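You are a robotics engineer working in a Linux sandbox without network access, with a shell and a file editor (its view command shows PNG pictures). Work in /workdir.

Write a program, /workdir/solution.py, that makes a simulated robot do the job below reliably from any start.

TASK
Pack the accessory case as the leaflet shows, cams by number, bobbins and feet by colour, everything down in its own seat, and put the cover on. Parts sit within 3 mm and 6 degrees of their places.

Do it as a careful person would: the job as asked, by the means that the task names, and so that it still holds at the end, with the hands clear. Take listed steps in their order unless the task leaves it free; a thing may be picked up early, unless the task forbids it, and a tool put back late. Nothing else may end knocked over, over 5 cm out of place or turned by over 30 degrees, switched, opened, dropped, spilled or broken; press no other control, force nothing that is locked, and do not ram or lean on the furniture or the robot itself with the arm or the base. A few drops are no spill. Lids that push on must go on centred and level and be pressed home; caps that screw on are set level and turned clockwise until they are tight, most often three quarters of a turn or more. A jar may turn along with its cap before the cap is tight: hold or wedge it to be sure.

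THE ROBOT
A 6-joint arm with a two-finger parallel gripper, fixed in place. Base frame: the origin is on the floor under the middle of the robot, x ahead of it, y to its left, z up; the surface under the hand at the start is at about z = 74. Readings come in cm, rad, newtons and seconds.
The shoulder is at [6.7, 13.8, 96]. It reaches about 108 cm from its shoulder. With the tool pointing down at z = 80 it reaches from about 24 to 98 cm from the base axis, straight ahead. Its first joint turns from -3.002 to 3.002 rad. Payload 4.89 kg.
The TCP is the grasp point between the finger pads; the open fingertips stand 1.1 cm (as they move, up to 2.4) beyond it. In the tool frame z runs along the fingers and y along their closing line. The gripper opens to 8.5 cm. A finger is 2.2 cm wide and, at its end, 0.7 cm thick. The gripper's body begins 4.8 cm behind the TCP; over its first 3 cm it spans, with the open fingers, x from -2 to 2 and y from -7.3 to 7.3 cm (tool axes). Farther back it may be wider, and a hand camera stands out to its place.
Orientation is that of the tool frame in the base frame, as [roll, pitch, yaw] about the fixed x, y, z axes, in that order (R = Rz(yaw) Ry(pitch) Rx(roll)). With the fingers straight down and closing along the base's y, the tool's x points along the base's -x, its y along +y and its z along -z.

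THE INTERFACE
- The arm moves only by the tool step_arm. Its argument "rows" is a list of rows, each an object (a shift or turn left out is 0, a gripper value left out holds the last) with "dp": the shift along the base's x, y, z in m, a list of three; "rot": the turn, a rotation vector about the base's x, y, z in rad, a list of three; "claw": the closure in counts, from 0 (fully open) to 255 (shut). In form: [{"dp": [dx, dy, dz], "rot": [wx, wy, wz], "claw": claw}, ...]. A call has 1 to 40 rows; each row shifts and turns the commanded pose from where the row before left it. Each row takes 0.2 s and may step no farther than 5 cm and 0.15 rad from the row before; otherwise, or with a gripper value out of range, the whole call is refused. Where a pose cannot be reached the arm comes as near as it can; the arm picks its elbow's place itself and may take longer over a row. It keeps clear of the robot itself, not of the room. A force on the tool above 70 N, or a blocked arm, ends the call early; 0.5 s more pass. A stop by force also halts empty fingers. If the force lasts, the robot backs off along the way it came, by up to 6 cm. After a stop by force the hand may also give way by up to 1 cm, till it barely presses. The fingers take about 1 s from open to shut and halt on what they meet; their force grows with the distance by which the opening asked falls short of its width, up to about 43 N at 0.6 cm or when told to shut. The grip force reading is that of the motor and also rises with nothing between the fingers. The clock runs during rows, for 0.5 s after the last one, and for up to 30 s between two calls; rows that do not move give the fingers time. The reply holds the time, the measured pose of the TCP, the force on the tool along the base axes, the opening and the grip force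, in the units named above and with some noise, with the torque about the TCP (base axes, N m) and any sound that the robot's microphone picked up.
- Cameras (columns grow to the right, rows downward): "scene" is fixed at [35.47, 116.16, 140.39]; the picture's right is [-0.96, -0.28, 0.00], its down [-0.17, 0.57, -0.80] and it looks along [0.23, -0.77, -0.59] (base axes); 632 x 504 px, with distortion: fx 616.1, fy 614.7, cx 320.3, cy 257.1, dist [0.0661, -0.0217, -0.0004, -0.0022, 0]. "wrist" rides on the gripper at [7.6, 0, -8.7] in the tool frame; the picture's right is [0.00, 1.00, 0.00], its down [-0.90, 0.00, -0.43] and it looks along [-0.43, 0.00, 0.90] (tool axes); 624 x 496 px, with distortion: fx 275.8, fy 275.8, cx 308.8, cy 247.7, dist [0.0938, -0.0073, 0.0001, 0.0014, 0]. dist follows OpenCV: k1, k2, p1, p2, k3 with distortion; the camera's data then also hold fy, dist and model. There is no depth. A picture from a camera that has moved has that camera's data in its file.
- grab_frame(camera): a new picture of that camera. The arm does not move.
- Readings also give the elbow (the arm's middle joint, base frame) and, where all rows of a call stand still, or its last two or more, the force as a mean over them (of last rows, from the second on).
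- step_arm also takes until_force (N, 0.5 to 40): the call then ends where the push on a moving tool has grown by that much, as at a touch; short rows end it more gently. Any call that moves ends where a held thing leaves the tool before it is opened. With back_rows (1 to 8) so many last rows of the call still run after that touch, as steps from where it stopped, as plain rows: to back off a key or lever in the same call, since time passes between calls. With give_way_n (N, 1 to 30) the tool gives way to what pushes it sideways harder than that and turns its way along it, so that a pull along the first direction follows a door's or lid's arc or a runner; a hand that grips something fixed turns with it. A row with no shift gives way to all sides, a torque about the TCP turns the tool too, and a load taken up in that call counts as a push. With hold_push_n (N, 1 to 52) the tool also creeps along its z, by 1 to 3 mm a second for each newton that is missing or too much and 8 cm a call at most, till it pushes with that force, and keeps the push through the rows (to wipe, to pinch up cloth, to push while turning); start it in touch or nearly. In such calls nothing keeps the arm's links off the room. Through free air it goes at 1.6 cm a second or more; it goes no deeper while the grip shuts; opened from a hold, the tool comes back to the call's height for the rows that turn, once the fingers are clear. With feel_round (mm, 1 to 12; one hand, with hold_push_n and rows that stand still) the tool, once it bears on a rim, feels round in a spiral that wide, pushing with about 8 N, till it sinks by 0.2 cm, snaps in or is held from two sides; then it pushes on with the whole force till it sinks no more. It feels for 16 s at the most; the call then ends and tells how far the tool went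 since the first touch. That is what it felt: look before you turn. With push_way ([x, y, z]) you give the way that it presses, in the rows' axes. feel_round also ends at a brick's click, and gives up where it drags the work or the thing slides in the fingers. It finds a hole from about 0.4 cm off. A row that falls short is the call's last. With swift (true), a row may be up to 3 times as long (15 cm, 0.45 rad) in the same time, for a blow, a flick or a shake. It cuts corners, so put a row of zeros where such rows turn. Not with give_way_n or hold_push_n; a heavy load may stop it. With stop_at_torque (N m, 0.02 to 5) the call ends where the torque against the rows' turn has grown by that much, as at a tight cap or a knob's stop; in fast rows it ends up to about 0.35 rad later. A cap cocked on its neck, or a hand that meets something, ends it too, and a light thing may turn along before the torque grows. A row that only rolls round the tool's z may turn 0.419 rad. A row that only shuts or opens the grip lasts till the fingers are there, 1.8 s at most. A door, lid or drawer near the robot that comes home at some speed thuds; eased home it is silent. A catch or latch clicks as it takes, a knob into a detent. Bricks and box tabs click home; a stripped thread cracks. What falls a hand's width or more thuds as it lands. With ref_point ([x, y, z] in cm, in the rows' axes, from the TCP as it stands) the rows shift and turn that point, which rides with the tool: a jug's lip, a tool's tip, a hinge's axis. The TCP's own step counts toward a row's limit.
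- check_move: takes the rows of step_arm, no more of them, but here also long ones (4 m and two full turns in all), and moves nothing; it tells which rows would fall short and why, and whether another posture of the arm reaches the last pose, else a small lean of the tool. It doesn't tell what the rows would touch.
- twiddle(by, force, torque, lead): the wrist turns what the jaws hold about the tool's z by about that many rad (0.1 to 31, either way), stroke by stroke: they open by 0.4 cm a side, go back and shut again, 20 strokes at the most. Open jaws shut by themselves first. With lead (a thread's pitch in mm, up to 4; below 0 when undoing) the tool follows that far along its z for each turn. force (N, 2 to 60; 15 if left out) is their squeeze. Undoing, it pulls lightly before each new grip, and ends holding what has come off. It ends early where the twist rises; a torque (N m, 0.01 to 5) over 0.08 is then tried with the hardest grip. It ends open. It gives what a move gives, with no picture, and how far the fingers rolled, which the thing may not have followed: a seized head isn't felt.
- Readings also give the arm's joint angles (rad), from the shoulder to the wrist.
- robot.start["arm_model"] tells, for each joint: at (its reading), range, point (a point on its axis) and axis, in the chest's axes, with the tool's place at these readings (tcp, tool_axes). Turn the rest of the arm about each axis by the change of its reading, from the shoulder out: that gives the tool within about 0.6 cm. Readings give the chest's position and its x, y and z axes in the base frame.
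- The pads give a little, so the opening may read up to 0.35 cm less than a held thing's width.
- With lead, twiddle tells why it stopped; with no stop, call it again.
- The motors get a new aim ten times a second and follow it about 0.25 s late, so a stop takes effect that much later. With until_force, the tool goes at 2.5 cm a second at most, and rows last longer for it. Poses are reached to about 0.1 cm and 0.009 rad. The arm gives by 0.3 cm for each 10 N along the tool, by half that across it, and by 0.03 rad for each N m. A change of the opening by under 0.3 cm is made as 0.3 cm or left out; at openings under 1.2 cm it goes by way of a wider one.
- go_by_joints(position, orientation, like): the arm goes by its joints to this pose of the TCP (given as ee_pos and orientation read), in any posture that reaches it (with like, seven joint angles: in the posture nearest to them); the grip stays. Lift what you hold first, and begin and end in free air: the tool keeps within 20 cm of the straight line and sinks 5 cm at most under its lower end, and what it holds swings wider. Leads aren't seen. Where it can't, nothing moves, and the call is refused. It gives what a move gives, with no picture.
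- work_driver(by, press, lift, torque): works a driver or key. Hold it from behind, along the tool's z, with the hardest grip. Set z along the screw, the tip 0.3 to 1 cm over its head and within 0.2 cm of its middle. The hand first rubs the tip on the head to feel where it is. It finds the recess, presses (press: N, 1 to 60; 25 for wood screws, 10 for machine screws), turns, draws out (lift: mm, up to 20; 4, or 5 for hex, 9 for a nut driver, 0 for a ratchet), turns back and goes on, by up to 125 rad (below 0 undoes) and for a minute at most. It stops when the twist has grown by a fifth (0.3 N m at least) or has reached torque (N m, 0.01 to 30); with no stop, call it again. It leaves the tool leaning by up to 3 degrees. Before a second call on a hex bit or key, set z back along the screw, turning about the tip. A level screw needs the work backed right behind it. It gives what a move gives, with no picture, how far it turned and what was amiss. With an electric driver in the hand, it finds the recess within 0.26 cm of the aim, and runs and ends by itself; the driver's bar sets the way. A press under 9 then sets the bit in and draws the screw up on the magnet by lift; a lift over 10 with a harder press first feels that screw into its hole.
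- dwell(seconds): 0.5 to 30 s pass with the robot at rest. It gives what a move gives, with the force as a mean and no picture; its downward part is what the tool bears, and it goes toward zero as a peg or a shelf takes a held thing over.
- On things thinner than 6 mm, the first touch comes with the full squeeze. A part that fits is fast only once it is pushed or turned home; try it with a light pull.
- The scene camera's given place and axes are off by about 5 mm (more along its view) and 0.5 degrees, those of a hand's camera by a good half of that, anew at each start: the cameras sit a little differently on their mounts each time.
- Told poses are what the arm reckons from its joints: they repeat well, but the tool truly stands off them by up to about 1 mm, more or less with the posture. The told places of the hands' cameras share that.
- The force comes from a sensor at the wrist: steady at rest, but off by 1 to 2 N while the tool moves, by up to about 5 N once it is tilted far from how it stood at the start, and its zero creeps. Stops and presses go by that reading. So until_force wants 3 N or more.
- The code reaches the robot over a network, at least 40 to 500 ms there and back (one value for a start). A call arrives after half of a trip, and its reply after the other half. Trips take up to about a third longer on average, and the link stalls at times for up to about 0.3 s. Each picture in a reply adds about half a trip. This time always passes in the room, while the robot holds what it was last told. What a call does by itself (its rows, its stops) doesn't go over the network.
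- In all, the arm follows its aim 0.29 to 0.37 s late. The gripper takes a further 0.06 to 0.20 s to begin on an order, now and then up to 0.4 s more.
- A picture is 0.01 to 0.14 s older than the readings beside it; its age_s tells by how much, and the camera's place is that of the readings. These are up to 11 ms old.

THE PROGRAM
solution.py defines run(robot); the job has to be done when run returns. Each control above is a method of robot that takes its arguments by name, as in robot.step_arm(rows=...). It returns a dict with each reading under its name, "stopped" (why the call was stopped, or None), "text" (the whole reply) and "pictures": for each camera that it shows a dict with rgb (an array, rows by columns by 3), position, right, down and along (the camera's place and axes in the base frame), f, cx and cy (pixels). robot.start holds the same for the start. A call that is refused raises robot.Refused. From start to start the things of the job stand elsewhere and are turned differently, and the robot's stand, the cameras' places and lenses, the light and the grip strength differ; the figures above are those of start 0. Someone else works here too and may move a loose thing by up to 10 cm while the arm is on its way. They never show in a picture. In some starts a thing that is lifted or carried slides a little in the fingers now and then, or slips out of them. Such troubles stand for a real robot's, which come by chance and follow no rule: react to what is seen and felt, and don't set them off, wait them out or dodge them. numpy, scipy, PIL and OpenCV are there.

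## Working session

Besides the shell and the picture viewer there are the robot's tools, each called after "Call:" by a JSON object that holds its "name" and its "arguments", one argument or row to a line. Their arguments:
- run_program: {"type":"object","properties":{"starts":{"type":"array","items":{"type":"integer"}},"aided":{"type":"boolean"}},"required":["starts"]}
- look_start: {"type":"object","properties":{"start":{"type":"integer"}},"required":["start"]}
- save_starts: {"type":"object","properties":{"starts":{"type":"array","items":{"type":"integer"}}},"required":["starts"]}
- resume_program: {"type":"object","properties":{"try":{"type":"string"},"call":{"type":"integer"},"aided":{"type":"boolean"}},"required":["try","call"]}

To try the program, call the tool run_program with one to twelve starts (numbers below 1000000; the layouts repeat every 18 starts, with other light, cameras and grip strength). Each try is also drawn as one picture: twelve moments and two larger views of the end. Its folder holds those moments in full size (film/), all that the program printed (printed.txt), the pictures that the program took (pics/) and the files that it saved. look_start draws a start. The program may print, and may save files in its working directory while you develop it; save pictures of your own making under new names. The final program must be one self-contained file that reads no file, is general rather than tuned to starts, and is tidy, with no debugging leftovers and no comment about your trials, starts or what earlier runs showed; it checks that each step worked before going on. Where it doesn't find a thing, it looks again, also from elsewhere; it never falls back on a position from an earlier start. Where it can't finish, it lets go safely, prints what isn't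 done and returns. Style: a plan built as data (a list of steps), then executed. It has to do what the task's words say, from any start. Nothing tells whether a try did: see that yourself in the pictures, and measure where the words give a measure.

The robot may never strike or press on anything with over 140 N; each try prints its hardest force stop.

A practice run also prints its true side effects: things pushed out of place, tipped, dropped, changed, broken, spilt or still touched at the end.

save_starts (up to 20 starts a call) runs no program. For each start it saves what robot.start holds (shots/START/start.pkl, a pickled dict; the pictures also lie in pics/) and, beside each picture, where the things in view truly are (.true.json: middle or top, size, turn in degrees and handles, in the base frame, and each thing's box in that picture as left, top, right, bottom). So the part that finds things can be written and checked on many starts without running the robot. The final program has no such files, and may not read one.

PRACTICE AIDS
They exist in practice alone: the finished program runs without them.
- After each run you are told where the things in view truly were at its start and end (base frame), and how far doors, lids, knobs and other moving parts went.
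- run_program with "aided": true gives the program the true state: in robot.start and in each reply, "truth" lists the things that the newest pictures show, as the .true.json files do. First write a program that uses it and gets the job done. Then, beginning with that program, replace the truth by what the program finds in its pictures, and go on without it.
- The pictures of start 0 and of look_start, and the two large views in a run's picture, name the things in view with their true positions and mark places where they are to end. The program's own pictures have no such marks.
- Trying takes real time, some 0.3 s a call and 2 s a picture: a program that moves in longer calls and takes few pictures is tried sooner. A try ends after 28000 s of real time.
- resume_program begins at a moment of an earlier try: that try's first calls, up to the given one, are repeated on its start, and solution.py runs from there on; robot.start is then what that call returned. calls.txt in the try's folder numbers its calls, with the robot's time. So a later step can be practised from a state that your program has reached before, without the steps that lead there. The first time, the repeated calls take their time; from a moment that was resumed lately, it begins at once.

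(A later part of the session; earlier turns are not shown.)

```bash
cd /workdir && cat src/p3_vision.py src/p4_arm.py
```

```text
# --------------------------------------------------------------------------------------- pictures

def clarity(slope):
    """How clear an edge is (0 to 1), given the relative change of colour across a pixel."""
    return slope ** 2 / (slope ** 2 + 0.035 ** 2)


class View:
    """One picture. A picture of the hand camera also holds the tool's pose and the fingers' opening."""

    def __init__(self, picture):
        self.rgb = cv2.GaussianBlur(np.asarray(picture["rgb"], np.float32), (0, 0), 0.6)
        self.focal = np.array([picture["f"], picture.get("fy", picture["f"])], float)
        self.centre = np.array([picture["cx"], picture["cy"]], float)
        self.dist = np.array(picture.get("dist", np.zeros(5)), float)
        axes = np.c_[picture["right"], picture["down"], picture["along"]]
        self.camera = pose(picture["position"], turn(rotvec(axes)))
        self.tool, self.gap = None, OPEN_GAP
        self.tones = self.unusual = None
        self.studied_for = self.free = self.strange = None

    def attach(self, tool, gap, mount):
        self.tool, self.gap, self.camera = tool, gap, tool @ mount

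    def lens(self, points):
        """Pixels of points that are given in the camera's frame."""
        depth = np.maximum(points[..., 2], 0.5)
        x, y = np.clip(points[..., 0] / depth, -2, 2), np.clip(points[..., 1] / depth, -2, 2)
        k1, k2, p1, p2, k3 = self.dist
        r2 = x * x + y * y
        gain = 1 + r2 * (k1 + r2 * (k2 + r2 * k3))
        return np.stack([x * gain + 2 * p1 * x * y + p2 * (r2 + 2 * x * x),
                         y * gain + 2 * p2 * x * y + p1 * (r2 + 2 * y * y)], -1) * self.focal + self.centre

    def pixels(self, points):
        return self.lens(carry(inv(self.camera), points))

    def ray(self, uv):
        matrix = np.array([[self.focal[0], 0, self.centre[0]], [0, self.focal[1], self.centre[1]], [0, 0, 1]])
        x, y = cv2.undistortPoints(np.array([[uv]], float), matrix, self.dist)[0, 0]
        return unit(self.camera[:3, :3] @ (x, y, 1))

    def shade(self, image, points, value):
        """Paint what the convex hull of some points covers in the picture."""
        points = carry(inv(self.camera), points)
        points = points[points[:, 2] > 1]
        if len(points) > 2:
            fill(image, self.lens(points), value)

    def area(self, T, a, b, zs):
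        """Which pixels show a flat box with the half sides a and b."""
        mask = np.zeros(self.rgb.shape[:2], np.uint8)
        for x, y, _ in corners(np.arange(-2, 2) * a / 2, np.arange(-4, 4) * b / 4, (0,)):
            self.shade(mask, carry(T, corners((x, x + a / 2), (y, y + b / 4), zs)), 1)
        return mask > 0

    def inside(self, uv, border=4):
        return ((uv > border) & (uv < np.array(self.rgb.shape[1::-1]) - 1 - border)).all(-1)

    def sample(self, uv, image=None):
        uv = np.asarray(uv, np.float32)
        image = self.rgb if image is None else image
        if not uv.size:
            return np.zeros(uv.shape[:-1] + image.shape[2:], np.float32)
        grid = uv.reshape(len(uv), -1, 2)
        out = cv2.remap(image, grid, None, cv2.INTER_LINEAR, borderMode=cv2.BORDER_REPLICATE)
        return out.reshape(uv.shape[:-1] + image.shape[2:])

    def sees(self, points, others=()):
        """Which points lie in the picture, not hidden by the hand or by the (shape, pose) pairs given."""
        seen = self.inside(self.pixels(points))
        screens = [(shape, T, 0.08) for shape, T in others]
        if self.tool is not None:
            screens.append((hand_shape(self.gap, False), self.tool, 0.06))
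        for shape, T, grow in screens:
            back = inv(T)
            seen[seen] = ~shape.hides(carry(back, points[seen]), carry(back, self.camera[:3, 3]), grow)
        return seen

    def edges(self, shape, T, others=()):
        """A shape's visible edge points in its own frame, with their pixels and normals in the picture."""
        points, tangents = shape.edges(carry(inv(T), self.camera[:3, 3]))
        seen = self.sees(carry(T, points), others)
        points, tangents = points[seen], tangents[seen]
        uv = self.pixels(carry(T, points))
        along = self.pixels(carry(T, points + 0.05 * tangents)) - uv
        long = norm(along) > 0.3 * np.median(norm(along)) if len(along) else np.zeros(0, bool)
        return points[long], uv[long], unit(along[long])[:, ::-1] * (1, -1)

    def nearest_edges(self, uv, normals, reach):
        """How far along each normal the likeliest edge lies (px), and how clear it is (0 to 1)."""
        steps = np.arange(-np.ceil(reach) - 1.5, np.ceil(reach) + 1.6, 0.5)
        line = uv[:, None] + steps[:, None] * normals[:, None]
        side = (normals[:, ::-1] * (1, -1))[:, None]
        profile = sum(self.sample(line + s * side) for s in (-1, 0, 1)) / 3
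        slope = norm(profile[:, 2:] - profile[:, :-2]) / (norm(profile).mean(1, keepdims=True) + 30)
        before, here, after = slope[:, :-2], slope[:, 1:-1], slope[:, 2:]
        steps = steps[2:-2]
        clear = np.where((here >= before) & (here > after), clarity(here), 0)
        best = (clear * here ** 0.3 * np.exp(-(steps / reach) ** 2)).argmax(1)
        before, here, after, clear = (a[np.arange(len(best)), best] for a in (before, here, after, clear))
        peak = np.clip(0.25 * (before - after) / np.minimum(before - 2 * here + after, -1e-9), -0.25, 0.25)
        return steps[best] + peak, clear


@dataclass
class Sighting:
    """A shape in a view; place(x) gives the camera's pose and the shape's for the unknowns x."""
    view: View
    shape: Shape
    place: callable
    others: list = ()


def fit_edges(sightings, spread, reaches, x=None):
    """Find the unknowns, each about zero with the spread given, that lay the shapes on the pictures' edges.

    Returns them, the share of the edge points that found an edge, and the number of those points.
    """
    spread = np.asarray(spread, float)
    x = np.zeros(len(spread)) if x is None else np.array(x, float)
    share, count = 0.0, 0
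    for reach in reaches:
        slopes, misses, weights = [], [], []
        for s in sightings:
            camera, T = s.place(x)
            here = inv(camera) @ T
            points, uv, normals = s.view.edges(s.shape, s.view.camera @ here, s.others)
            miss, clear = s.view.nearest_edges(uv, normals, reach)
            slope = np.zeros((len(uv), len(x)))
            for i, step in enumerate(np.eye(len(x)) * 1e-4):
                camera, T = s.place(x + step)
                there = inv(camera) @ T
                if not np.array_equal(here, there):
                    slope[:, i] = ((s.view.lens(carry(there, points)) - uv) * normals).sum(1) / 1e-4
            slopes.append(slope)
            misses.append(miss)
            weights.append(clear)
        slope, miss, clear = np.vstack(slopes), np.concatenate(misses), np.concatenate(weights)
        step = np.zeros(len(x))
        for _ in range(5):
            weight = 0.5 * clear / (1 + ((miss - slope @ step) / (0.4 * reach)) ** 2) ** 2
            step = np.linalg.solve(slope.T * weight @ slope + np.diag(spread ** -2),
                                   slope.T * weight @ miss - x / spread ** 2)
        x = x + step
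        count = len(miss)
        share = float((clear * np.exp(-((miss - slope @ step) / 1.3) ** 2)).sum() / max(count, 1))
    return x, share, count


def agreement_of(fit):
    return fit[1]


def tones(rgb):
    """Two hues and a brightness, which a colour cast or a shadow only shifts."""
    r, g, b = np.moveaxis(np.log(np.asarray(rgb, np.float32) + 12), -1, 0)
    return np.stack([r - g, b - g, 0.2 * (r + g + b)], -1)


def fill(image, outline, value):
    """Paint the convex hull of some pixels."""
    hull = cv2.convexHull((np.clip(outline, -4000, 4000) * 16).round().astype(np.int32))
    cv2.fillConvexPoly(image, hull, value, cv2.LINE_8, 4)


def find_from_above(views, shape, height, top, ground, middle, cell, headings, others=()):
    """Match a big thing's look from above against the pictures; height is its frame's, top its face's in that frame.

    Returns how well the best place fits (up to 1), and the pose there.
    """
    steps = np.arange(-75, 75, cell)
    grid = np.stack(np.broadcast_arrays(middle[0] + steps, middle[1] + steps[:, None], height + top), -1)
    total, count = np.zeros(grid.shape, np.float32), np.zeros(grid.shape[:2], np.float32)
    for view in views:
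        seen = view.sees(grid.reshape(-1, 3), others).reshape(count.shape)
        weight = seen * norm(grid - view.camera[:3, 3]) ** -6 * 1e12
        total += weight[..., None] * tones(view.sample(view.pixels(grid)))
        count += weight
    known = count > 0
    if not known.any():
        return 0.0, None
    plan = np.where(known[..., None], total / (count[..., None] + 1e-9), 0).astype(np.float32)
    plan[~known] = plan[known].mean(0)
    plan += np.random.default_rng(0).normal(0, 0.03, plan.shape).astype(np.float32)
    best = (0.0, None)
    for yaw in headings:
        T = pose(R=turn(Z * yaw))
        half = np.ceil((abs(carry(T, shape.vertices)).max(0)[:2] + 2) / cell).astype(int)
        look = np.zeros((*(2 * half[::-1] + 1), 3), np.float32) + tones(PAINTS[ground])
        for solid in sorted(shape.solids, key=lambda solid: solid.points[:, 2].max()):
            fill(look, carry(T, solid.points)[:, :2] / cell + half, tones(PAINTS[solid.paint]).tolist())
        fit = cv2.matchTemplate(plan, cv2.GaussianBlur(look, (0, 0), 1), cv2.TM_CCOEFF_NORMED)
        _, score, _, corner = cv2.minMaxLoc(fit)
        if score > best[0]:
            best = (score, shifted(T, grid[corner[1] + half[1], corner[0] + half[0]] - Z * top))
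    return best


def fit_big(shape, T, views, others, near=False, level=True):
    """Fit a big thing from a rough pose or a near one. Returns its pose, the share of its edges found, and their number."""
    if not views:
        return T, 0.0, 0
    spread = np.array([1, 1, FIXED, FIXED, FIXED, 0.1] if level else [1, 1, 1, 0.15, 0.15, 0.1]) * (0.3 if near else 1)
    reaches = (6, 4, 3, 2, 1.5) if near else (14, 10, 6, 4, 3, 2) if level else (20, 16, 14, 10, 8, 6, 4, 3, 2)
    sightings = [Sighting(view, shape, lambda x, view=view: (view.camera, T @ twist(x)), others) for view in views]
    fits = []
    for shift in (0 * X,) if near or not level else (0 * X, X, -X, Y, -Y):
        if all(share < 0.65 for _, share, _ in fits):
            fits.append(fit_edges(sightings, spread, reaches, np.r_[1.5 * shift, 0, 0, 0]))
    x, share, count = max(fits, key=agreement_of)
    return T @ twist(x), share, count


# ---------------------------------------------------------------------------------------- the arm

class Trouble(Exception):
    """A step did not go as it should."""


class Arm:
    """The arm's kinematics and its moves. aim is the commanded pose, tool the one that was read."""

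    def __init__(self, robot):
        self.robot = robot
        self.reading = robot.start
        model = robot.start["arm_model"]
        self.moving = [k for k, axis in enumerate(model["axis"]) if norm(np.array(axis)) > 0.5]
        self.zero, self.limits, points, axes = (np.array(model[key], float)[self.moving]
                                                for key in ("at", "range", "point", "axis"))
        chest = pose(robot.start["chest position"], np.array(robot.start["chest axes"]).T)
        self.points, self.axes = carry(chest, points), unit(axes @ chest[:3, :3].T)
        self.tool_at_zero = chest @ pose(model["tcp"], turn(rotvec(np.array(model["tool_axes"]).T)))
        self.offset = np.zeros(3)
        self.aim = self.tool

    @property
    def tool(self):
        return pose(self.reading["ee_pos"] + self.offset, Rotation.from_euler("xyz", self.reading["orientation"]).as_matrix())

    def correct(self, tool):
        """Take over the place of the tool at rest from the hand camera's data, which are finer than the readings."""
        change = (tool - self.tool)[:3, 3]
        self.offset, self.aim = self.offset + change, shifted(self.aim, change)

    @property
    def gap(self):
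        return self.reading["finger_gap"]

    @property
    def force(self):
        return np.array(self.reading["contact_force"], float)

    @property
    def joints(self):
        return np.array(self.reading["joint angles"], float)[self.moving]

    def forward(self, joints):
        """The tool's pose, and a point and the axis of each joint."""
        T, points, axes = np.eye(4), [], []
        for point, axis, angle in zip(self.points, self.axes, joints - self.zero):
            points.append(T[:3, :3] @ point + T[:3, 3])
            axes.append(T[:3, :3] @ axis)
            R = turn(axis * angle)
            T = T @ pose(point - R @ point, R)
        return T @ self.tool_at_zero, np.array(points), np.array(axes)

    def solve(self, goal, near=None):
        """The joint angles for a pose, in the posture near those given; None if they are out of range."""
        joints = np.array(self.zero if near is None else near)
        if near is None:
            bearings = [np.arctan2(*(T[:2, 3] - self.points[0, :2])[::-1]) for T in (goal, self.tool_at_zero)]
            joints[0] += wrap(bearings[0] - bearings[1])
            turned_by = rotvec(self.forward(joints)[0][:3, :3].T @ goal[:3, :3])[2]
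            joints[-1] += turned_by * np.sign(self.axes[-1] @ self.tool_at_zero[:3, 2])
        for _ in range(20):
            T, points, axes = self.forward(joints)
            miss = np.r_[(goal[:3, 3] - T[:3, 3]) / 30, cv2.Rodrigues(goal[:3, :3] @ T[:3, :3].T)[0][:, 0]]
            if norm(miss) < 1e-3:
                if near is None:
                    joints[-1] = wrap(joints[-1])
                margin = np.minimum(joints - self.limits[:, 0], self.limits[:, 1] - joints)
                bent = joints[2] > 0.2 and abs(np.sin(joints[4])) > 0.3
                return joints if bent and margin.min() > 0.04 else None
            J = np.vstack([np.cross(axes, T[:3, 3] - points).T / 30, axes.T])
            step = np.linalg.solve(J.T @ J + 1e-4 * np.eye(len(joints)), J.T @ miss)
            joints = joints + step / max(1, abs(step).max() / 0.4)
        return None

    def call(self, rows, **guards):
        try:
            self.reading = self.robot.step_arm(rows=rows, **guards)
        except self.robot.Refused as refusal:
            self.aim = self.tool
            raise Trouble(f"a move was refused: {refusal}")
        return self.reading["stopped"]

    def follow(self, poses, **guards):
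        """Go through the poses, one a row. Returns why the arm stopped early, or None."""
        for first in range(0, len(poses), 40):
            rows = []
            for T in poses[first:first + 40]:
                rows.append({"dp": ((T[:3, 3] - self.aim[:3, 3]) / 100).tolist(),
                             "rot": rotvec(T[:3, :3] @ self.aim[:3, :3].T).tolist()})
                self.aim = T
            stopped = self.call(rows, **guards)
            if stopped:
                self.aim = self.tool
                return stopped
        return None

    def off_aim(self):
        return max(norm(self.tool[:3, 3] - self.aim[:3, 3]), 14 * norm(rotvec(inv(self.tool) @ self.aim)))

    def go(self, poses):
        """Go through the poses and come to rest at the last one."""
        goal = poses[-1]
        for _ in range(2):
            stopped = self.follow(poses + [goal])
            if not stopped and self.off_aim() > 0.22:
                stopped = self.follow([goal])
            if stopped:
                raise Trouble(stopped)
            missed = self.off_aim()
            if missed <= 0.22:
                return
            self.aim = self.tool
            if missed > 3:
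                break
            poses = line(self.aim, goal, 1.5)
        if missed > 0.5:
            raise Trouble("the arm fell short")

    def move(self, goal, stride=1.5):
        self.go(line(self.aim, goal, stride))

    def feel(self, goal, force, fastest=0.5):
        """Go straight toward the goal, slowing as it nears. Returns whether something stopped the tool."""
        start, poses = self.aim, []
        way = left = max(norm(goal[:3, 3] - start[:3, 3]), 4 * norm(rotvec(inv(start) @ goal)), 0.01)
        while left > 0:
            left = max(0, left - min(max(0.3 * left, 0.12), fastest))
            poses.append(between(goal, start, left / way))
        return self.follow(poses, until_force=force) is not None

    def settle(self, goal, within=0.04, tries=4):
        """Go to the goal, and nudge the tool till the readings put it over that place."""
        self.move(goal, 0.6)
        for _ in range(tries):
            miss = (goal[:3, 3] - self.tool[:3, 3]) * (1, 1, 0)
            if abs(miss).max() < within:
                break
            there = shifted(self.aim, 0.7 * miss)
            self.go([shifted(there, Z * 0.4), there])

    def fingers(self, gap):
        self.call([{"claw": int(round(255 * np.clip(1 - gap / OPEN_GAP, 0, 1)))}])
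```

```bash
cd /workdir && cat src/p5_world.py src/p8_scout.py
```

```text
# --------------------------------------------------------------------------------------- the room

class World:
    """What is known of the bench: things maps a name to a shape and its pose."""

    TRAVEL_HEIGHT = 6.4

    def __init__(self, arm):
        self.arm = arm
        self.things, self.skins, self.changes = {}, {}, 0

    def put(self, name, shape, T):
        self.changes += 1
        self.things[name] = (shape, T)
        skin = carry(T, shape.skin)
        self.skins[name] = (skin, skin.min(0), skin.max(0))

    def drop(self, name):
        self.changes += 1
        self.things.pop(name, None)
        self.skins.pop(name, None)

    def move_tray(self, T):
        """Give the tray a new pose; what lies on it goes along."""
        change = T @ inv(self.pose("tray"))
        for name in [name for name, (_, P) in self.things.items() if name in KINDS and self.over_tray(P[:3, 3], 0)]:
            self.put(name, KINDS[name].shape, change @ self.pose(name))
        self.put("tray", TRAY, T)

    def pose(self, name):
        return self.things[name][1]

    def others(self, *skip):
        return [thing for name, thing in self.things.items() if name not in skip]

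    def standing(self, *skip):
        """The things on the floor that can hide a part; a stand cannot, since its pin goes through the part."""
        return [(shape, T) for shape, T in self.others("board", "tray", *skip) if shape is not STAND]

    def screens(self, name):
        """What can hide a part: the other things, and the board and the tray's base from a little under their tops."""
        sunk = [(shape, shifted(self.pose(base), -0.3 * Z)) for base, shape in (("board", BOARD), ("tray", TRAY_BASE))]
        return self.standing(name) + sunk

    def over_tray(self, point, radius):
        return (abs(carry(inv(self.pose("tray")), point)) - TRAY.vertices.max(0))[:2].max() < radius

    def floors(self, point, radius):
        """The heights of the tray, the board and the table, as far as they lie within a radius of a point."""
        board = self.pose("board")
        outside = (abs(carry(inv(board), point)) - BOARD.vertices.max(0))[:2].max()
        shown = [(self.pose("tray")[2, 3], self.over_tray(point, radius)),
                 (board[2, 3], outside < radius and not self.over_tray(point, -radius)),
                 (board[2, 3] - BOARD_HEIGHT, outside > -radius)]
        return [height for height, near in shown if near]

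    def clearance(self, body, T, skip=(), far=3.0):
        """How far a shape at this pose is from the table and the things, up to far."""
        tips = carry(T, body.vertices)
        low, high = tips.min(0) - far, tips.max(0) + far
        least = min(far, tips[:, 2].min() - self.pose("board")[2, 3] + BOARD_HEIGHT)
        near = [np.zeros((0, 3))]
        for name, (shape, P) in self.things.items():
            skin, skin_low, skin_high = self.skins[name]
            if name in skip or (skin_low > high).any() or (skin_high < low).any():
                continue
            close = tips[((tips > skin_low - far) & (tips < skin_high + far)).all(1)]
            if len(close):
                least = min(least, shape.distance(carry(inv(P), close)).min())
            near.append(skin[((skin > low) & (skin < high)).all(1)])
        near = carry(inv(T), np.vstack(near))
        for solid in body.solids:
            close = near[((near > solid.points.min(0) - least) & (near < solid.points.max(0) + least)).all(1)]
            if len(close):
                least = min(least, solid.distance(close).min())
        return float(least)

    def reaches(self, tool, near=None):
        """The joint angles for this pose, if the wrist and the forearm then keep off the furniture."""
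        joints = self.arm.solve(tool, near)
        if joints is not None:
            points = self.arm.forward(joints)[1]
            points = np.vstack([np.linspace(points[2], points[3], 4), points[4:]])
            tall = [thing for name, thing in self.things.items() if name in FURNITURE or name == "cover"]
            if all(shape.distance(carry(inv(T), points)).min() > 8 for shape, T in tall):
                return joints
        return None

    def viewpoints(self, target, distance, azimuth, slope, mount, skip=()):
        """Poses of the open hand from which the camera sees the target, those nearest the wished direction first."""
        options = [(abs(aside) + 1.5 * abs(tip) + lean + 0.04 * back, azimuth + aside, slope + tip, lean, distance + back)
                   for aside in np.arange(-12, 12) * np.pi / 12 for tip in (0, -0.25, 0.25, 0.5)
                   for lean in (0, 0.25, 0.5) for back in (0, 6, 14) if lean - 0.1 < slope + tip < 1.1]
        around = target + 1.3 * np.array([X, -X, Y, -Y, Z]) + Z * 0.4
        screens = self.standing(*skip)
        for shape, T in screens:
            around = around[shape.distance(carry(inv(T), around)) > 0.5]
        for _, az, slope, lean, distance in sorted(options):
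            R = turn(Z * az) @ turn(-Y * (max(0.0, slope - 0.42) + lean)) @ DOWN
            eye = target - distance * np.array([np.sin(slope) * np.cos(az), np.sin(slope) * np.sin(az), -np.cos(slope)])
            tool = pose(eye - R @ mount[:3, 3], R)
            if (np.allclose(self.raised(tool, OPEN_GAP), tool) and self.clearance(hand_shape(OPEN_GAP), tool) > 2.5
                    and self.reaches(tool) is not None
                    and not any(shape.hides(carry(inv(T), around), carry(inv(T), eye), 0).any()
                                for shape, T in screens)):
                yield tool

    def raised(self, tool, gap, load=None, extra=0.0):
        """The pose lifted till the hand and its load, a (shape, pose in the tool frame), pass over all parts."""
        bodies = [(hand_shape(gap), np.eye(4))] + ([load] if load else [])
        lowest = min(carry(tool @ hold, shape.vertices)[:, 2].min() for shape, hold in bodies)
        return shifted(tool, Z * max(0, self.pose("board")[2, 3] + self.TRAVEL_HEIGHT + extra - lowest))

    def hover(self, tool, gap, load=None):
        """The pose lifted till nothing stands between the fingers or near the load."""
        tool = self.raised(tool, gap, load)
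        bodies = [(hand_shape(0), np.eye(4))] + ([load] if load else [])
        for _ in range(12):
            if all(self.clearance(shape, tool @ hold, (), 0.8) >= 0.8 for shape, hold in bodies):
                break
            tool = shifted(tool, Z * 0.7)
        return tool

    def route(self, goal, gap, load=None):
        """Poses that lead up, across and down to the goal."""
        start, first, last = self.arm.aim, self.arm.joints, self.reaches(goal)
        if last is None:
            raise Trouble("the place is out of reach")
        bodies = [(hand_shape(gap), np.eye(4))] + ([load] if load else [])

        def room(T):
            return min(self.clearance(shape, T @ hold) for shape, hold in bodies)

        shift = goal[:3, 3] - start[:3, 3]
        n = int(max(norm(shift) / 3.5, abs(last - first)[3:].sum() / 0.13,
                    norm(rotvec(goal[:3, :3] @ start[:3, :3].T)) / 0.1)) + 1
        shares = np.cumsum(np.minimum(1, 0.5 * np.minimum(np.arange(1, n + 3), np.arange(n + 2, 0, -1))))
        across = [pose(start[:3, 3] + s * shift, self.arm.forward(first + s * (last - first))[0][:3, :3])
                  for s in shares[:-1] / shares[-1]]
        preferred = 5 if load is None and norm(shift) > 12 else 0
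        for extra in sorted((0, 1.5, 3, 5, 7, 10, 14, 19), key=lambda extra: extra != preferred):
            way = [self.raised(T, gap, load, extra) for T in [start] + across + [goal]]
            wanted = min(1.5, 0.8 * room(way[0]), 0.8 * room(way[-1]))
            if all(room(T) >= wanted for T in way):
                legs = [(a, b) for a, b in zip([start] + way, way + [goal]) if not np.allclose(a, b)]
                poses = [T for a, b in legs for T in line(a, b, 2.5 if norm((b - a)[:2, 3]) < 0.1 else 4.5)] or [goal]
                joints = first
                for T in poses:
                    joints = None if joints is None else self.reaches(T, joints)
                if joints is not None:
                    return poses
        raise Trouble("there is no free way")


# ------------------------------------------------------------------------------ looking and finding

class Scout:
    """Moves the camera about and keeps the world up to date.

    doubts maps each thing that has to be found anew to the place where it may be, or to None.
    vague tells for a part that was looked for whether its pose was hard to make out.
    load is the (shape, pose in the tool frame) of what the fingers hold.
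    """

    SURVEYS = [(0.0, 0.3, [(-13, -28), (-13, 0), (-13, 28), (8, 30), (8, 0), (8, -30)]),
               (0.7, 0.45, [(10, -30), (14, -10), (8, 12), (5, 34), (-10, 36), (-24, 20), (-10, 8), (-24, -5),
                            (-12, -28)])]

    def __init__(self, robot):
        self.robot, self.arm = robot, Arm(robot)
        self.world = World(self.arm)
        self.finder = Finder(self.world)
        self.told_mount = self.mount = inv(self.arm.tool) @ View(robot.start["pictures"]["wrist"]).camera
        self.overview, self.doubts, self.vague, self.load = [], dict.fromkeys(KINDS), {}, None

    def look(self):
        view = View(self.robot.grab_frame(camera="wrist")["pictures"]["wrist"])
        view.attach(view.camera @ inv(self.told_mount), self.arm.gap, self.mount)
        self.arm.correct(view.tool)
        return view

    def travel(self, goal):
        self.arm.go(self.world.route(goal, self.arm.gap, self.load))

    def screens(self, view, *skip):
        """All that can hide a thing in a picture."""
        held = [] if self.load is None else [(self.load[0], view.tool @ self.load[1])]
        return self.world.others("board", *skip) + held

    def look_at(self, target, distance, directions, skip=()):
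        """Pictures of a place from about these (azimuth, slope) directions, as far as the arm gets there."""
        views = []
        for azimuth, slope in directions:
            for tool in itertools.islice(self.world.viewpoints(target, distance, azimuth, slope, self.mount, skip), 12):
                if all(norm((tool @ self.mount - view.camera)[:3, 3]) > 0.3 * distance for view in views):
                    try:
                        self.travel(tool)
                    except Trouble:
                        continue
                    if self.arm.gap < OPEN_GAP - 0.5:
                        self.arm.fingers(OPEN_GAP)
                    views.append(self.look())
                    break
        return views

    def look_at_tray(self, distance, directions):
        tray = self.world.pose("tray")
        return self.look_at(tray[:3, 3], distance, [(heading(tray) + aside, slope) for aside, slope in directions], KINDS)

    def survey(self, azimuth, slope, spots):
        board = self.world.pose("board")
        return [view for spot in spots
                for view in self.look_at(carry(board, (*spot, 0)), 32, [(heading(board) + azimuth, slope)], ["cover"])]

    def furnish(self, board):
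        self.world.put("board", BOARD, board)
        for name, (shape, at) in FURNITURE.items():
            self.world.put(name, shape, board @ pose((*at, -BOARD_HEIGHT)))

    def spot_tray(self):
        """Find the tray roughly, in the fixed camera's picture or else with the hand camera swung round."""
        views, home = [View(self.robot.start["pictures"]["scene"])], self.arm.aim
        for swing_by in (0.0, 0.5, 1.0, -0.5, None):
            score, tray = find_from_above(views, TRAY, TABLE + BOARD_HEIGHT + TRAY_HEIGHT, 0, "mat", home[:3, 3], 0.5,
                                          np.arange(0, 2 * np.pi, 0.1))
            if score > 0.5:
                self.world.put("tray", TRAY, tray)
                self.furnish(tray @ pose((0, 5.5, -TRAY_HEIGHT), turn(Z * np.pi / 2)))
                return
            if swing_by is not None:
                self.arm.move(pose(R=turn(Z * swing_by)) @ home, 3)
                views = [self.look()]
        raise Trouble("the tray is not to be seen")

    def find_board(self, views):
        tray, board = self.world.pose("tray"), self.world.pose("board")
        height = tray[2, 3] - TRAY_HEIGHT
        _, rough = find_from_above(views, BOARD, height, 0, "wood", tray[:3, 3], 1.0,
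                                   heading(board) + np.arange(-0.3, 0.31, 0.03))
        fits = [fit_big(BOARD, shifted(T, Z * (height - T[2, 3])), views, self.world.others("board", *FURNITURE))
                for T in (board, rough) if T is not None]
        self.furnish(max(fits, key=agreement_of)[0])

    def find_cover(self, views):
        """Returns whether the pictures show the cover, flat on the board or else resting on something."""
        shape, board = KINDS["cover"].shape, self.world.pose("board")
        screens = [self.world.things[name] for name in FURNITURE]
        T, share = None, 0
        if views and "cover" in self.world.things and self.world.over_tray(self.world.pose("cover")[:3, 3], 6):
            T, share = self.finder.gauge(KINDS["cover"], views, self.world.pose("cover"))
        for lift in (0, 1.5, 3.5):
            _, rough = find_from_above(views, shape, board[2, 3] + lift, 6.6, "mat", board[:3, 3], 0.5,
                                       np.arange(0, np.pi, 0.05), screens)
            fit = (None, 0, 0) if rough is None else fit_big(shape, rough, views, screens, level=lift == 0)
            if fit[1] > share + 0.03:
                T, share, _ = fit
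            if share > 0.55 and not self.world.over_tray(T[:3, 3], 6):
                break
        if share > Finder.SEEN:
            self.world.put("cover", shape, T)
            self.doubts.pop("cover", None)
        return share > Finder.SEEN

    def watch_cover(self, view):
        """Doubt the cover's place if a picture that should show it does not, since the hand has to keep off it."""
        if "cover" in self.world.things:
            _, share, count = fit_big(*self.world.things["cover"], [view], self.screens(view, "cover"), near=True)
            if count > 80 and share < 0.25:
                self.doubts["cover"] = None

    def calibrate(self):
        """Look at the tray from all round, to find its exact place and the camera's true place on the hand."""
        for aside in (0.0, 0.3):
            views = self.look_at_tray(24, np.array([(0.1, 0.3), (0.8, 0.7), (1.57, 0.15), (2.3, 0.7), (3.1, 0.3)]) + (aside, 0))
            tray = self.world.pose("tray")
            _, tray = find_from_above(views, TRAY, tray[2, 3], 0, "mat", tray[:3, 3], 0.4,
                                      heading(tray) + np.arange(-0.6, 0.61, 0.03))
            if len(views) > 2 and tray is not None:
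                sightings = [Sighting(view, TRAY, lambda x, view=view: (view.camera @ twist(x[6:]), tray @ twist(x)),
                                      self.screens(view, "tray")) for view in views]
                x, share, _ = fit_edges(sightings, [1, 1, 0.5, FIXED, FIXED, 0.1] + [0.4] * 3 + [0.01] * 3,
                                        (12, 8, 6, 4, 3, 2, 2, 1.5))
                if share > 0.45:
                    self.mount = self.mount @ twist(x[6:])
                    self.world.put("tray", TRAY, tray @ twist(x))
                    return views
        raise Trouble("the tray's seats are not to be made out")

    def find_case(self):
        """Find the tray, the board and the cover."""
        self.spot_tray()
        views = self.survey(*self.SURVEYS[0])
        self.find_board(views)
        if not self.find_cover(views):
            self.seek(KINDS["cover"])
        close = self.calibrate()
        self.overview = views + close
        for view in self.overview:
            view.attach(view.tool, view.gap, self.mount)
        self.find_board(views)
        self.find_cover(self.overview)
        self.finder.set_balance(close)

    def find_parts(self):
        """Find the parts in the overview, the most distinct ones first; look closer where that leaves a doubt."""
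        for name in SEARCH_ORDER:
            kind = KINDS[name]
            T, score = self.finder.search(kind, self.overview)
            if score > Finder.LIKELY:
                self.world.put(name, kind.shape, T)
                self.doubts[name] = carry(T, kind.shape.middle)
            if score > Finder.SURE:
                del self.doubts[name]
        for name in SEARCH_ORDER:
            try:
                self.seek(KINDS[name])
            except Trouble as trouble:
                print(f"{name}: {trouble}")

    def in_seat(self, kind):
        """Whether a thing is known to be at its place, all the way down and the right way round."""
        return kind.name not in self.doubts and kind.sits(inv(self.world.pose("tray")) @ self.world.pose(kind.name))

    def doubt(self, kind):
        if kind.name in self.world.things:
            self.doubts[kind.name] = carry(self.world.pose(kind.name), kind.shape.middle)

    def confirm(self, kind, views):
        """Whether the pictures show a part, which should be in its seat, down in it. If not, it is doubted."""
        tray = self.world.pose("tray")
        if not views or kind.name not in self.world.things or not kind.sits(inv(tray) @ self.world.pose(kind.name)):
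            return False
        T = self.finder.verify(kind, views, self.world.pose(kind.name))
        if T is None or not kind.sits(inv(tray) @ T):
            self.doubt(kind)
            return False
        self.doubts.pop(kind.name, None)
        return True

    def inspect(self, kind, point):
        """Look closely at a place from two sides. Returns the thing's likeliest pose there and its agreement."""
        outward = np.arctan2(point[1], point[0])
        views = self.look_at(point, 22, [(outward - 0.9, 0.5), (outward + 0.9, 0.5)], [kind.name])
        if self.confirm(kind, views):
            return self.world.pose(kind.name), 1.0
        T, score = self.finder.search(kind, views, point)
        former = [self.world.pose(kind.name)] if kind.name in self.world.things else []
        others = [self.finder.refine(kind, views, P, True) for P in former + [self.world.pose("tray") @ kind.seat]
                  if views and norm(P[:3, 3] - point) < 4]
        if max([score] + [better for _, better in others]) < Finder.SURE + 0.1 and len(views) > 1:
            others.append(self.finder.search(kind, views, point, True))
        T, score = max([(T, 1.12 * score)] + others, key=agreement_of)
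        if score > 0 and len(views) > 1 and self.world.over_tray(T[:3, 3], 0):
            return self.finder.polish(kind, views, T, score)
        return T, score

    def outlooks(self, hint):
        """Sets of new pictures: about the hint, then of the whole bench."""
        if hint is not None:
            outward = np.arctan2(hint[1], hint[0])
            yield self.look_at(hint, 32, [(outward + 1.0, 0.35), (outward - 1.0, 0.35)], ["cover"])
        for survey in self.SURVEYS:
            yield self.survey(*survey)

    def haunts(self, kind, hint):
        """Lists of places where a part may lie, each with the agreement that will do once they are inspected."""
        if hint is not None:
            yield [hint], Finder.SURE if self.world.over_tray(hint, 3) else Finder.FAIR
        seat = [carry(self.world.pose("tray") @ kind.seat, kind.shape.middle)]
        for number, views in enumerate(self.outlooks(hint)):
            yield self.finder.leads(kind, views) + seat * (number == 0), Finder.FAIR
        yield [], Finder.LIKELY

    def seek(self, kind):
        """Find a thing if its place is in doubt."""
        if kind.name not in self.doubts:
            return
        if kind.name != "cover":
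            return self.seek_part(kind)
        if not any(self.find_cover(views) for views in self.outlooks(self.doubts["cover"])):
            raise Trouble("the cover is not to be found")

    def seek_part(self, kind):
        T, score = None, 0.0
        for points, enough in self.haunts(kind, self.doubts[kind.name]):
            for point in points:
                if score <= Finder.SURE:
                    T, score = max((T, score), self.inspect(kind, point), key=agreement_of)
            if score > enough:
                self.world.put(kind.name, kind.shape, T)
                self.doubts.pop(kind.name, None)
                self.vague[kind.name] = score < (Finder.SURE if kind.off_rest(T) > 0.15 else Finder.FAIR)
                return
        raise Trouble("it is not to be found")

    def follow_tray(self, views, unless_within=0.0):
        """Fit the tray anew, since it is loose; if it has gone from its place, look for it from higher up."""
        old = self.world.pose("tray")
        T, share, count = fit_big(TRAY, old, views, self.screens(views[0], "tray") if views else [], near=True)
        for _ in range(2):
            if share < Finder.SEEN or count < 100:
                self.arm.move(shifted(self.arm.aim, Z * 7), 2.5)
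                view = self.look()
                screens = self.screens(view, "tray", *PARTS)
                _, rough = find_from_above([view], TRAY, old[2, 3], 0, "mat", old[:3, 3], 0.4,
                                           np.arange(0, 2 * np.pi, 0.05), screens)
                T, share, count = fit_big(TRAY, old if rough is None else rough, [view], screens)
        if share < Finder.SEEN or count < 100:
            raise Trouble("the tray is not to be seen")
        if abs(carry(T, TRAY.vertices) - carry(old, TRAY.vertices)).max() > unless_within:
            self.world.move_tray(T)

    def free_spots(self, kind):
        """A few bare places on the board, in its frame, that are easy to reach and not far from the thing."""
        board, spots = self.world.pose("board"), []
        probe = turned((0.3, 4.5, 6, 4.5, None))
        disc = np.vstack([circle(0, 0, 0, r, 16) for r in (0.7, 1.8, 3.0)])
        thing = self.world.pose(kind.name)[:3, 3] if self.load is None else self.arm.tool[:3, 3]

        def effort(spot):
            point = carry(board, spot)
            return 0.25 * norm(point - thing) + abs(norm(point[:2]) - 68)

        for spot in sorted(corners(np.arange(-11, 10, 2), np.arange(-35, 36, 2), (0,)), key=effort):
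            T = board @ pose(spot)
            if (all(norm(spot - other) > 9 for other in spots) and self.world.clearance(probe, T, (kind.name,), 0.2) > 0
                    and self.finder.is_bare(self.overview, carry(T, disc))):
                spots.append(spot)
                if len(spots) == 5:
                    break
        return spots
```

```bash
cd /workdir && cat src/p9_packer.py tail_z.py t_x.py
```

```text
# ------------------------------------------------------------------------------------- the packer

def gripped(kind, tool, T, hold):
    """The pose that a thing at T takes when the pads have centred it and turned its faces to theirs."""
    relative = inv(tool) @ T
    middle = carry(relative, kind.shape.middle)
    middle[1] = carry(hold, kind.shape.middle)[1]
    R = turn(Y * rotvec(relative[:3, :3] @ hold[:3, :3].T)[1]) @ hold[:3, :3]
    return tool @ pose(middle - R @ kind.shape.middle, R)


def next_offset(misses, spread):
    """The sideways offset that most likely finds a narrow opening, given those at which a thing stood on its rim."""
    grid = corners(*[np.linspace(-3, 3, 25) * spread] * 2, (0,))
    chance = np.exp(-norm(grid) / spread)
    for miss in misses:
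        chance *= 1 - 0.85 * np.exp(-(abs(grid - miss)[:, :2].max(1) / spread) ** 4)
    return grid[(np.exp(-(abs(grid[:, None] - grid).max(-1) / spread) ** 4) @ chance).argmax()]


class Packer(Scout):
    """Does the steps of the plan. cover_place is where the cover stood, in the board's frame; goes counts the tries."""

    TRIES, COVER_TRIES = 15, 6
    PRESS, PULL = 22, 2.4

    def __init__(self, robot):
        super().__init__(robot)
        self.planner = Planner(self.world)
        self.home, self.cover_place, self.goes = self.arm.aim, None, Counter()

    def rise(self):
        self.arm.move(self.world.hover(self.arm.aim, self.arm.gap, self.load), 1.5)

    def holds(self, grip):
        return self.arm.gap > max(0, grip.width - grip.squeeze) + 0.15

    def hover_over(self, kind, transfer):
        """Bring the open hand over a thing. Returns the thing's pose as a picture from there shows it."""
        T = self.world.pose(kind.name)
        self.arm.fingers(transfer.opening)
        self.travel(self.world.hover(T @ transfer.approach, transfer.opening))
        view = self.look()
        self.watch_cover(view)
        if transfer.grip.rough:
            return T
        seen, share = self.finder.track(kind, [view], T)
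        apart, angle = kind.difference(seen, T)
        if share < Finder.SEEN or apart > 0.6 or angle > 0.25:
            raise Trouble("it is not where it was")
        self.world.put(kind.name, kind.shape, seen)
        return seen

    def grasp(self, kind, transfer, T):
        """Close the fingers on the thing at T. Returns its pose in the tool frame, as a picture shows it."""
        grip, tool = transfer.grip, T @ transfer.approach
        self.arm.move(shifted(tool, Z * (self.arm.aim - tool)[2, 3]))
        self.arm.feel(tool, 6)
        if self.arm.tool[2, 3] - tool[2, 3] > (0.7 if grip.rough else 0.3):
            raise Trouble("the hand met something on its way down")
        self.arm.fingers(grip.width - grip.squeeze)
        hold, got = transfer.hold, self.holds(grip)
        if got and not grip.rough:
            view = self.look()
            held, share = self.finder.track(kind, [view], gripped(kind, view.tool, tool @ hold, hold),
                                            (4, 3, 2, 1.5), FIXED)
            hold, got = inv(view.tool) @ held, share > Finder.LIKELY and abs(self.arm.gap - grip.width + 0.15) < 0.4
        if not got:
            self.arm.fingers(transfer.opening)
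            raise Trouble("the fingers did not get it")
        return hold

    def pick(self, kind, transfer):
        T = self.hover_over(kind, transfer)
        unloaded = self.arm.force[2]
        self.load = (kind.shape, self.grasp(kind, transfer, T))
        self.world.drop(kind.name)
        if kind.stand and abs(T[2, 3] - self.world.pose("board")[2, 3] - kind.stand) < 0.1 and T[2, 2] > 0.99:
            self.world.put(f"{kind.name}'s stand", STAND, T)
        self.arm.feel(shifted(self.arm.aim, Z * 1.0), 12)
        if not self.holds(transfer.grip):
            raise Trouble("the fingers did not keep it")
        if kind.name in PARTS and unloaded - self.arm.force[2] > self.PULL:
            self.arm.feel(T @ transfer.approach, 6)
            self.release(kind, transfer.grip, T)
            raise Trouble("it does not come free")

    def follow_load(self, kind, grip, view):
        """Check in a picture that the thing is still held, and note how it has slid. Returns whether it has."""
        hold = self.load[1]
        pivot, down = carry(hold, grip.point), -view.tool[2, :3]

        def slid(x):
            return pose(pivot + x[0] * X + x[1] * Y + x[2] * down, turn(x[3:])) @ shifted(hold, -pivot)

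        def best_fit(spread, reaches, tilts):
            fits = [fit_edges([sighting], spread, reaches, (0, 0, drop, 0, tilt, 0))
                    for drop in (0, 0.3, 0.6, 0.9) for tilt in tilts]
            return max(fits, key=lambda fit: fit[1] - 0.05 * norm(fit[0]))[:2]

        sighting = Sighting(view, kind.shape, lambda x: (view.camera, view.tool @ slid(x)))
        if kind.name == "cover":
            x, share = best_fit([0.3, 0.2, 0.4, 0.02, 0.15, 0.02], (8, 6, 4, 3, 2, 1.5), (0, 0.15, -0.15))
        else:
            x = np.zeros(6)
            _, share, count = fit_edges([sighting], [0.03, 0.03] + [FIXED] * 4, (2, 1.5))
            for give, tilts, gain in ((FIXED, (0,), 0.08), (0.2, (0, 0.15, -0.15), 0.12 if count > 70 else 0.25)):
                moved, better = best_fit([0.03, 0.03, 0.5, FIXED, give, FIXED], (4, 3, 2, 1.5), tilts)
                if better > share + gain and (moved[2] > 0.15 or abs(moved[4]) > 0.075):
                    x, share = moved, better
        if share < 0.25 or not self.holds(grip):
            raise Trouble("it has slipped in the fingers")
        self.load = (kind.shape, slid(x))
        return x.any()

    def lower(self, kind, tool):
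        """Lower the held thing by touch till the tool has this pose. Returns how far above that it stopped."""
        above = shifted(tool, Z * (kind.entry + 0.35))
        self.arm.move(shifted(tool, Z * max(kind.entry + 0.35, (self.arm.aim - tool)[2, 3])))
        if not self.arm.feel(above, 6):
            self.arm.settle(above)
            force, stride = (4.5, 0.07) if kind.entry < 0.5 else (7, 0.15)
            self.arm.feel(shifted(self.arm.aim, -Z * (kind.entry + 0.6)), force, stride)
        return self.arm.tool[2, 3] - tool[2, 3]

    def probe(self, kind, goal, misses):
        """Lower the held thing to its goal. If it comes to stand on a rim, note where, and lift it off again.

        Returns how far above the goal it stopped, and whether that is inside the seat.
        """
        offset = next_offset(misses, 0.07 if kind.entry < 0.5 else 0.11)
        short = self.lower(kind, shifted(goal @ inv(self.load[1]), offset))
        inside = short < np.clip(kind.entry - 0.5, 0.2, 1.0)
        if not inside:
            misses.append(carry(self.arm.tool @ self.load[1], kind.shape.middle) - carry(goal, kind.shape.middle))
            self.arm.move(shifted(self.arm.aim, Z * max(0.5, kind.entry + 0.7 - short)), 0.4)
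        return short, inside

    def release(self, kind, grip, T, rooms=()):
        """Let go of the thing, which should now be at T, by the first of the rooms that the hand has, and rise."""
        width = self.arm.gap + 0.2 if grip.rough else max(grip.width, self.arm.gap)
        free = [room for room in rooms if self.world.clearance(hand_shape(width + room), self.arm.tool) > 0.1]
        self.arm.fingers(width + (free + [Planner.RELEASE])[0])
        self.load = None
        self.world.put(kind.name, kind.shape, T)
        self.doubt(kind)
        self.arm.feel(shifted(self.arm.aim, Z * 1.5), 12)
        self.rise()

    def insert(self, kind, transfer):
        """Put the held part into its seat."""
        goal, has_slid, misses, blocked = self.world.pose("tray") @ transfer.goal, False, [], 0
        for _ in range(12):
            if norm((goal @ inv(self.load[1]) - self.arm.aim)[:2, 3]) > 1.5:
                self.travel(self.world.hover(goal @ inv(self.load[1]), self.arm.gap, self.load))
            view = self.look()
            if self.follow_load(kind, transfer.grip, view):
                has_slid, misses = True, []
            self.follow_tray([view], unless_within=0.12 if misses else 0)
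            goal = self.world.pose("tray") @ transfer.goal
            if norm((goal @ inv(self.load[1]) - self.arm.aim)[:2, 3]) <= 1.5:
                short, inside = self.probe(kind, goal, misses)
                if inside:
                    break
                blocked += short > kind.entry + 0.4
                if blocked == 3:
                    raise Trouble("something is in its way")
        else:
            raise Trouble("it does not go into its seat")
        self.release(kind, transfer.grip, goal)
        view = self.look()
        self.watch_cover(view)
        self.follow_tray([view])
        if short < 0.13 and not has_slid:
            self.confirm(kind, [view])

    def cap(self, kind, transfer):
        """Put the held cover on and press it home."""
        goal, misses = self.world.pose("tray") @ transfer.goal, []
        self.travel(self.world.hover(goal @ inv(self.load[1]), self.arm.gap, self.load))
        for _ in range(8):
            self.follow_load(kind, transfer.grip, self.look())
            short, inside = self.probe(kind, goal, misses)
            if inside:
                self.arm.feel(shifted(self.arm.aim, -Z * 1.3), self.PRESS, 0.12)
                return self.release(kind, transfer.grip, goal)
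            if short > kind.entry + 1.0:
                break
        raise Trouble("it does not go onto the tray")

    def set_down(self, kind, grip, goal):
        """Lower the held thing by touch to a pose on the board."""
        self.travel(self.world.hover(goal @ inv(self.load[1]), self.arm.gap, self.load))
        self.arm.feel(shifted(goal @ inv(self.load[1]), -Z * 0.4), 4)
        self.release(kind, grip, goal, (3.0, 2.0, 1.2))

    def recover(self, kind, grip, origin):
        """After a trouble: set down what is still held, take the hand up, and doubt where the thing is."""
        self.doubt(kind)
        if self.load is not None:
            board, back = self.world.pose("board"), (origin - self.arm.tool[:3, 3])[:2]
            self.doubts[kind.name] = np.r_[self.arm.tool[:2, 3] + unit(back) * min(6, norm(back)), board[2, 3] + 1]
            self.arm.call([{}])
            if self.holds(grip):
                resting = kind.grounded((inv(board) @ self.arm.aim @ self.load[1])[:3, :3])
                for goal in ([self.cover_place] if kind.name == "cover" else
                             [shifted(resting, spot) for spot in self.free_spots(kind)]):
                    if self.load is not None and self.holds(grip):
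                        with contextlib.suppress(Trouble):
                            self.set_down(kind, grip, board @ goal)
            if self.load is not None and self.holds(grip):
                self.arm.feel(shifted(self.arm.aim, Z * (board[2, 3] - BOARD_HEIGHT - self.arm.aim[2, 3])), 4)
                self.release(kind, grip, self.arm.tool @ self.load[1])
            self.load = None
        self.rise()

    def bring(self, transfer):
        """Do one transfer, and find where the thing has ended. Returns whether the fingers got hold of it."""
        kind = transfer.kind
        origin, got = self.world.pose(kind.name)[:3, 3], False
        try:
            self.pick(kind, transfer)
            got = True
            if transfer.onto == "board":
                self.set_down(kind, transfer.grip, self.world.pose("board") @ transfer.goal)
            elif kind.name == "cover":
                self.cap(kind, transfer)
            else:
                self.insert(kind, transfer)
        except Trouble as trouble:
            print(f"{kind.name}: {trouble}")
            self.planner.failed[kind.name].append(transfer.approach)
            self.recover(kind, transfer.grip, origin)
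        self.seek(kind)
        return got

    def pack(self, name):
        """Bring one part to its seat, in as many goes as it takes."""
        kind, misses = KINDS[name], 0
        self.seek(kind)
        while not self.in_seat(kind):
            self.goes[name] += 1
            if self.goes[name] > self.TRIES:
                raise Trouble("it would not go to its seat")
            self.seek(KINDS["cover"])
            T = self.world.pose(name)
            awkward = self.vague.get(name, False) or (self.world.over_tray(T[:3, 3], 0) and kind.tilt(T) > 0.7)
            transfer = self.planner.plan(kind, self.free_spots(kind), awkward != (misses % 3 == 2))
            misses = 0 if self.bring(transfer) else misses + 1
            if transfer.kind is not kind:
                self.doubt(kind)
                self.seek(kind)

    def check_parts(self):
        """Look at the packed tray from three sides, and pack anew what is not down in its seat."""
        for rounds_left in (2, 1, 0):
            views = self.look_at_tray(22, [(0.6, 0.5), (2.5, 0.5), (1.57, 0.1)])
            self.follow_tray(views)
            missing = [name for name in PARTS if not self.confirm(KINDS[name], views)]
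            if not missing:
                return
            for name in missing * (rounds_left > 0):
                with contextlib.suppress(Trouble):
                    self.pack(name)
        raise Trouble("not in its seat: " + ", ".join(missing))

    def close(self):
        """Put the cover on; after a failed go, put it aside and check the parts again."""
        cover = KINDS["cover"]
        self.seek(cover)
        self.cover_place = inv(self.world.pose("board")) @ self.world.pose("cover")
        for go in range(self.COVER_TRIES):
            if self.world.over_tray(self.world.pose("cover")[:3, 3], 6):
                self.bring(self.planner.plan_cover(self.cover_place, "board"))
            else:
                if go > 0:
                    self.check_parts()
                self.bring(self.planner.plan_cover(cover.seat, "tray"))
            if self.in_seat(cover):
                return
        raise Trouble("it would not go on")

    def withdraw(self):
        """Take the hand back up to where it began."""
        self.travel(self.home)


# --------------------------------------------------------------------------------------- the plan

@dataclass
class Step:
    """needs: the title of an earlier step that must have worked."""
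    title: str
    action: callable
    arguments: tuple = ()
    needs: str = None


PLAN = [
    Step("find the case", Packer.find_case),
    Step("find the parts", Packer.find_parts, needs="find the case"),
    *[Step(f"pack the {name}", Packer.pack, (name,), needs="find the parts") for name in PARTS],
    Step("check the parts", Packer.check_parts, needs="find the parts"),
    Step("put the cover on", Packer.close, needs="check the parts"),
    Step("take the hand away", Packer.withdraw, needs="find the case"),
]


def run(robot):
    packer, done = Packer(robot), {None}
    for step in PLAN:
        try:
            if step.needs in done:
                step.action(packer, *step.arguments)
                done.add(step.title)
        except Trouble as trouble:
            print(f"Could not {step.title}: {trouble}")
    left = [name for name, kind in KINDS.items() if not packer.in_seat(kind)]
    print("Not done: " + ", ".join(left) if left else "The case is packed and its cover is on.")
exec(open('/workdir/t_plan.py').read().split("if __name__")[0])
r=Run('026_start191'); v,w,f,e=r.at(98); ns=[n for n in r.log if n<=98][-2:]
T,sc=f.search(KINDS['cam 4'],[r.view(n) for n in ns],np.array([68.03,.63,76.29])); print(T[:3,3],sc)
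r=Run('026_start183'); ns=list(r.log); v,w,f,e=r.at(ns[12]); vs=[]
for n in ns[:11]:
    v=r.view(n); v.attach(v.tool,v.gap,e['mount']); vs.append(v)
s=Scout.__new__(Scout); s.world,s.finder,s.doubts=w,f,{}; w.drop('cover'); s.find_cover(vs[:6]); print(w.pose('cover')[:3,3])
n=[n for n in r.log if n>636][0]; v,w,f,e=r.at(n)
w.arm=Arm(types.SimpleNamespace(start=pickle.load(open('shots/3/start.pkl','rb')))); s.world,s.finder,s.overview,s.load=w,f,vs,None
k=KINDS['white foot']; T=w.pose(k.name); print(T); sp=s.free_spots(k); print([carry(w.pose('board'),p) for p in sp]); p=Planner(w)
_t=p.transfer
def transfer(kind,options,places,onto,skews):
    options=sorted(options,key=lambda o:o[0]); print(len(options),[round(o[0],2) for o in options[::20]][:20])
    for cost,grip,G,att in [o for o in options if o[0]<4][::3][:14]:
        risk,ap,op=p.approach(T,grip,G,skews); tool=T@G
        print('%.2f'%cost,'z',tool[:3,2],'risk',risk,'clear %.2f'%w.clearance(hand_shape(grip.width+1),tool),'reach',w.reaches(tool) is not None,w.arm.solve(tool) is not None,w.reaches(w.raised(tool,2)) is not None,w.reaches(w.raised(tool,0,(k.shape,inv(G)),3)) is not None, 'ends',sum(p.risk(end@G,1.35,(k.shape,inv(G)),(k.name,))<9 for _,end in places(att)))
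    return _t(kind,options,places,onto,skews)
p.transfer=transfer; p.plan(k,sp,False)
```

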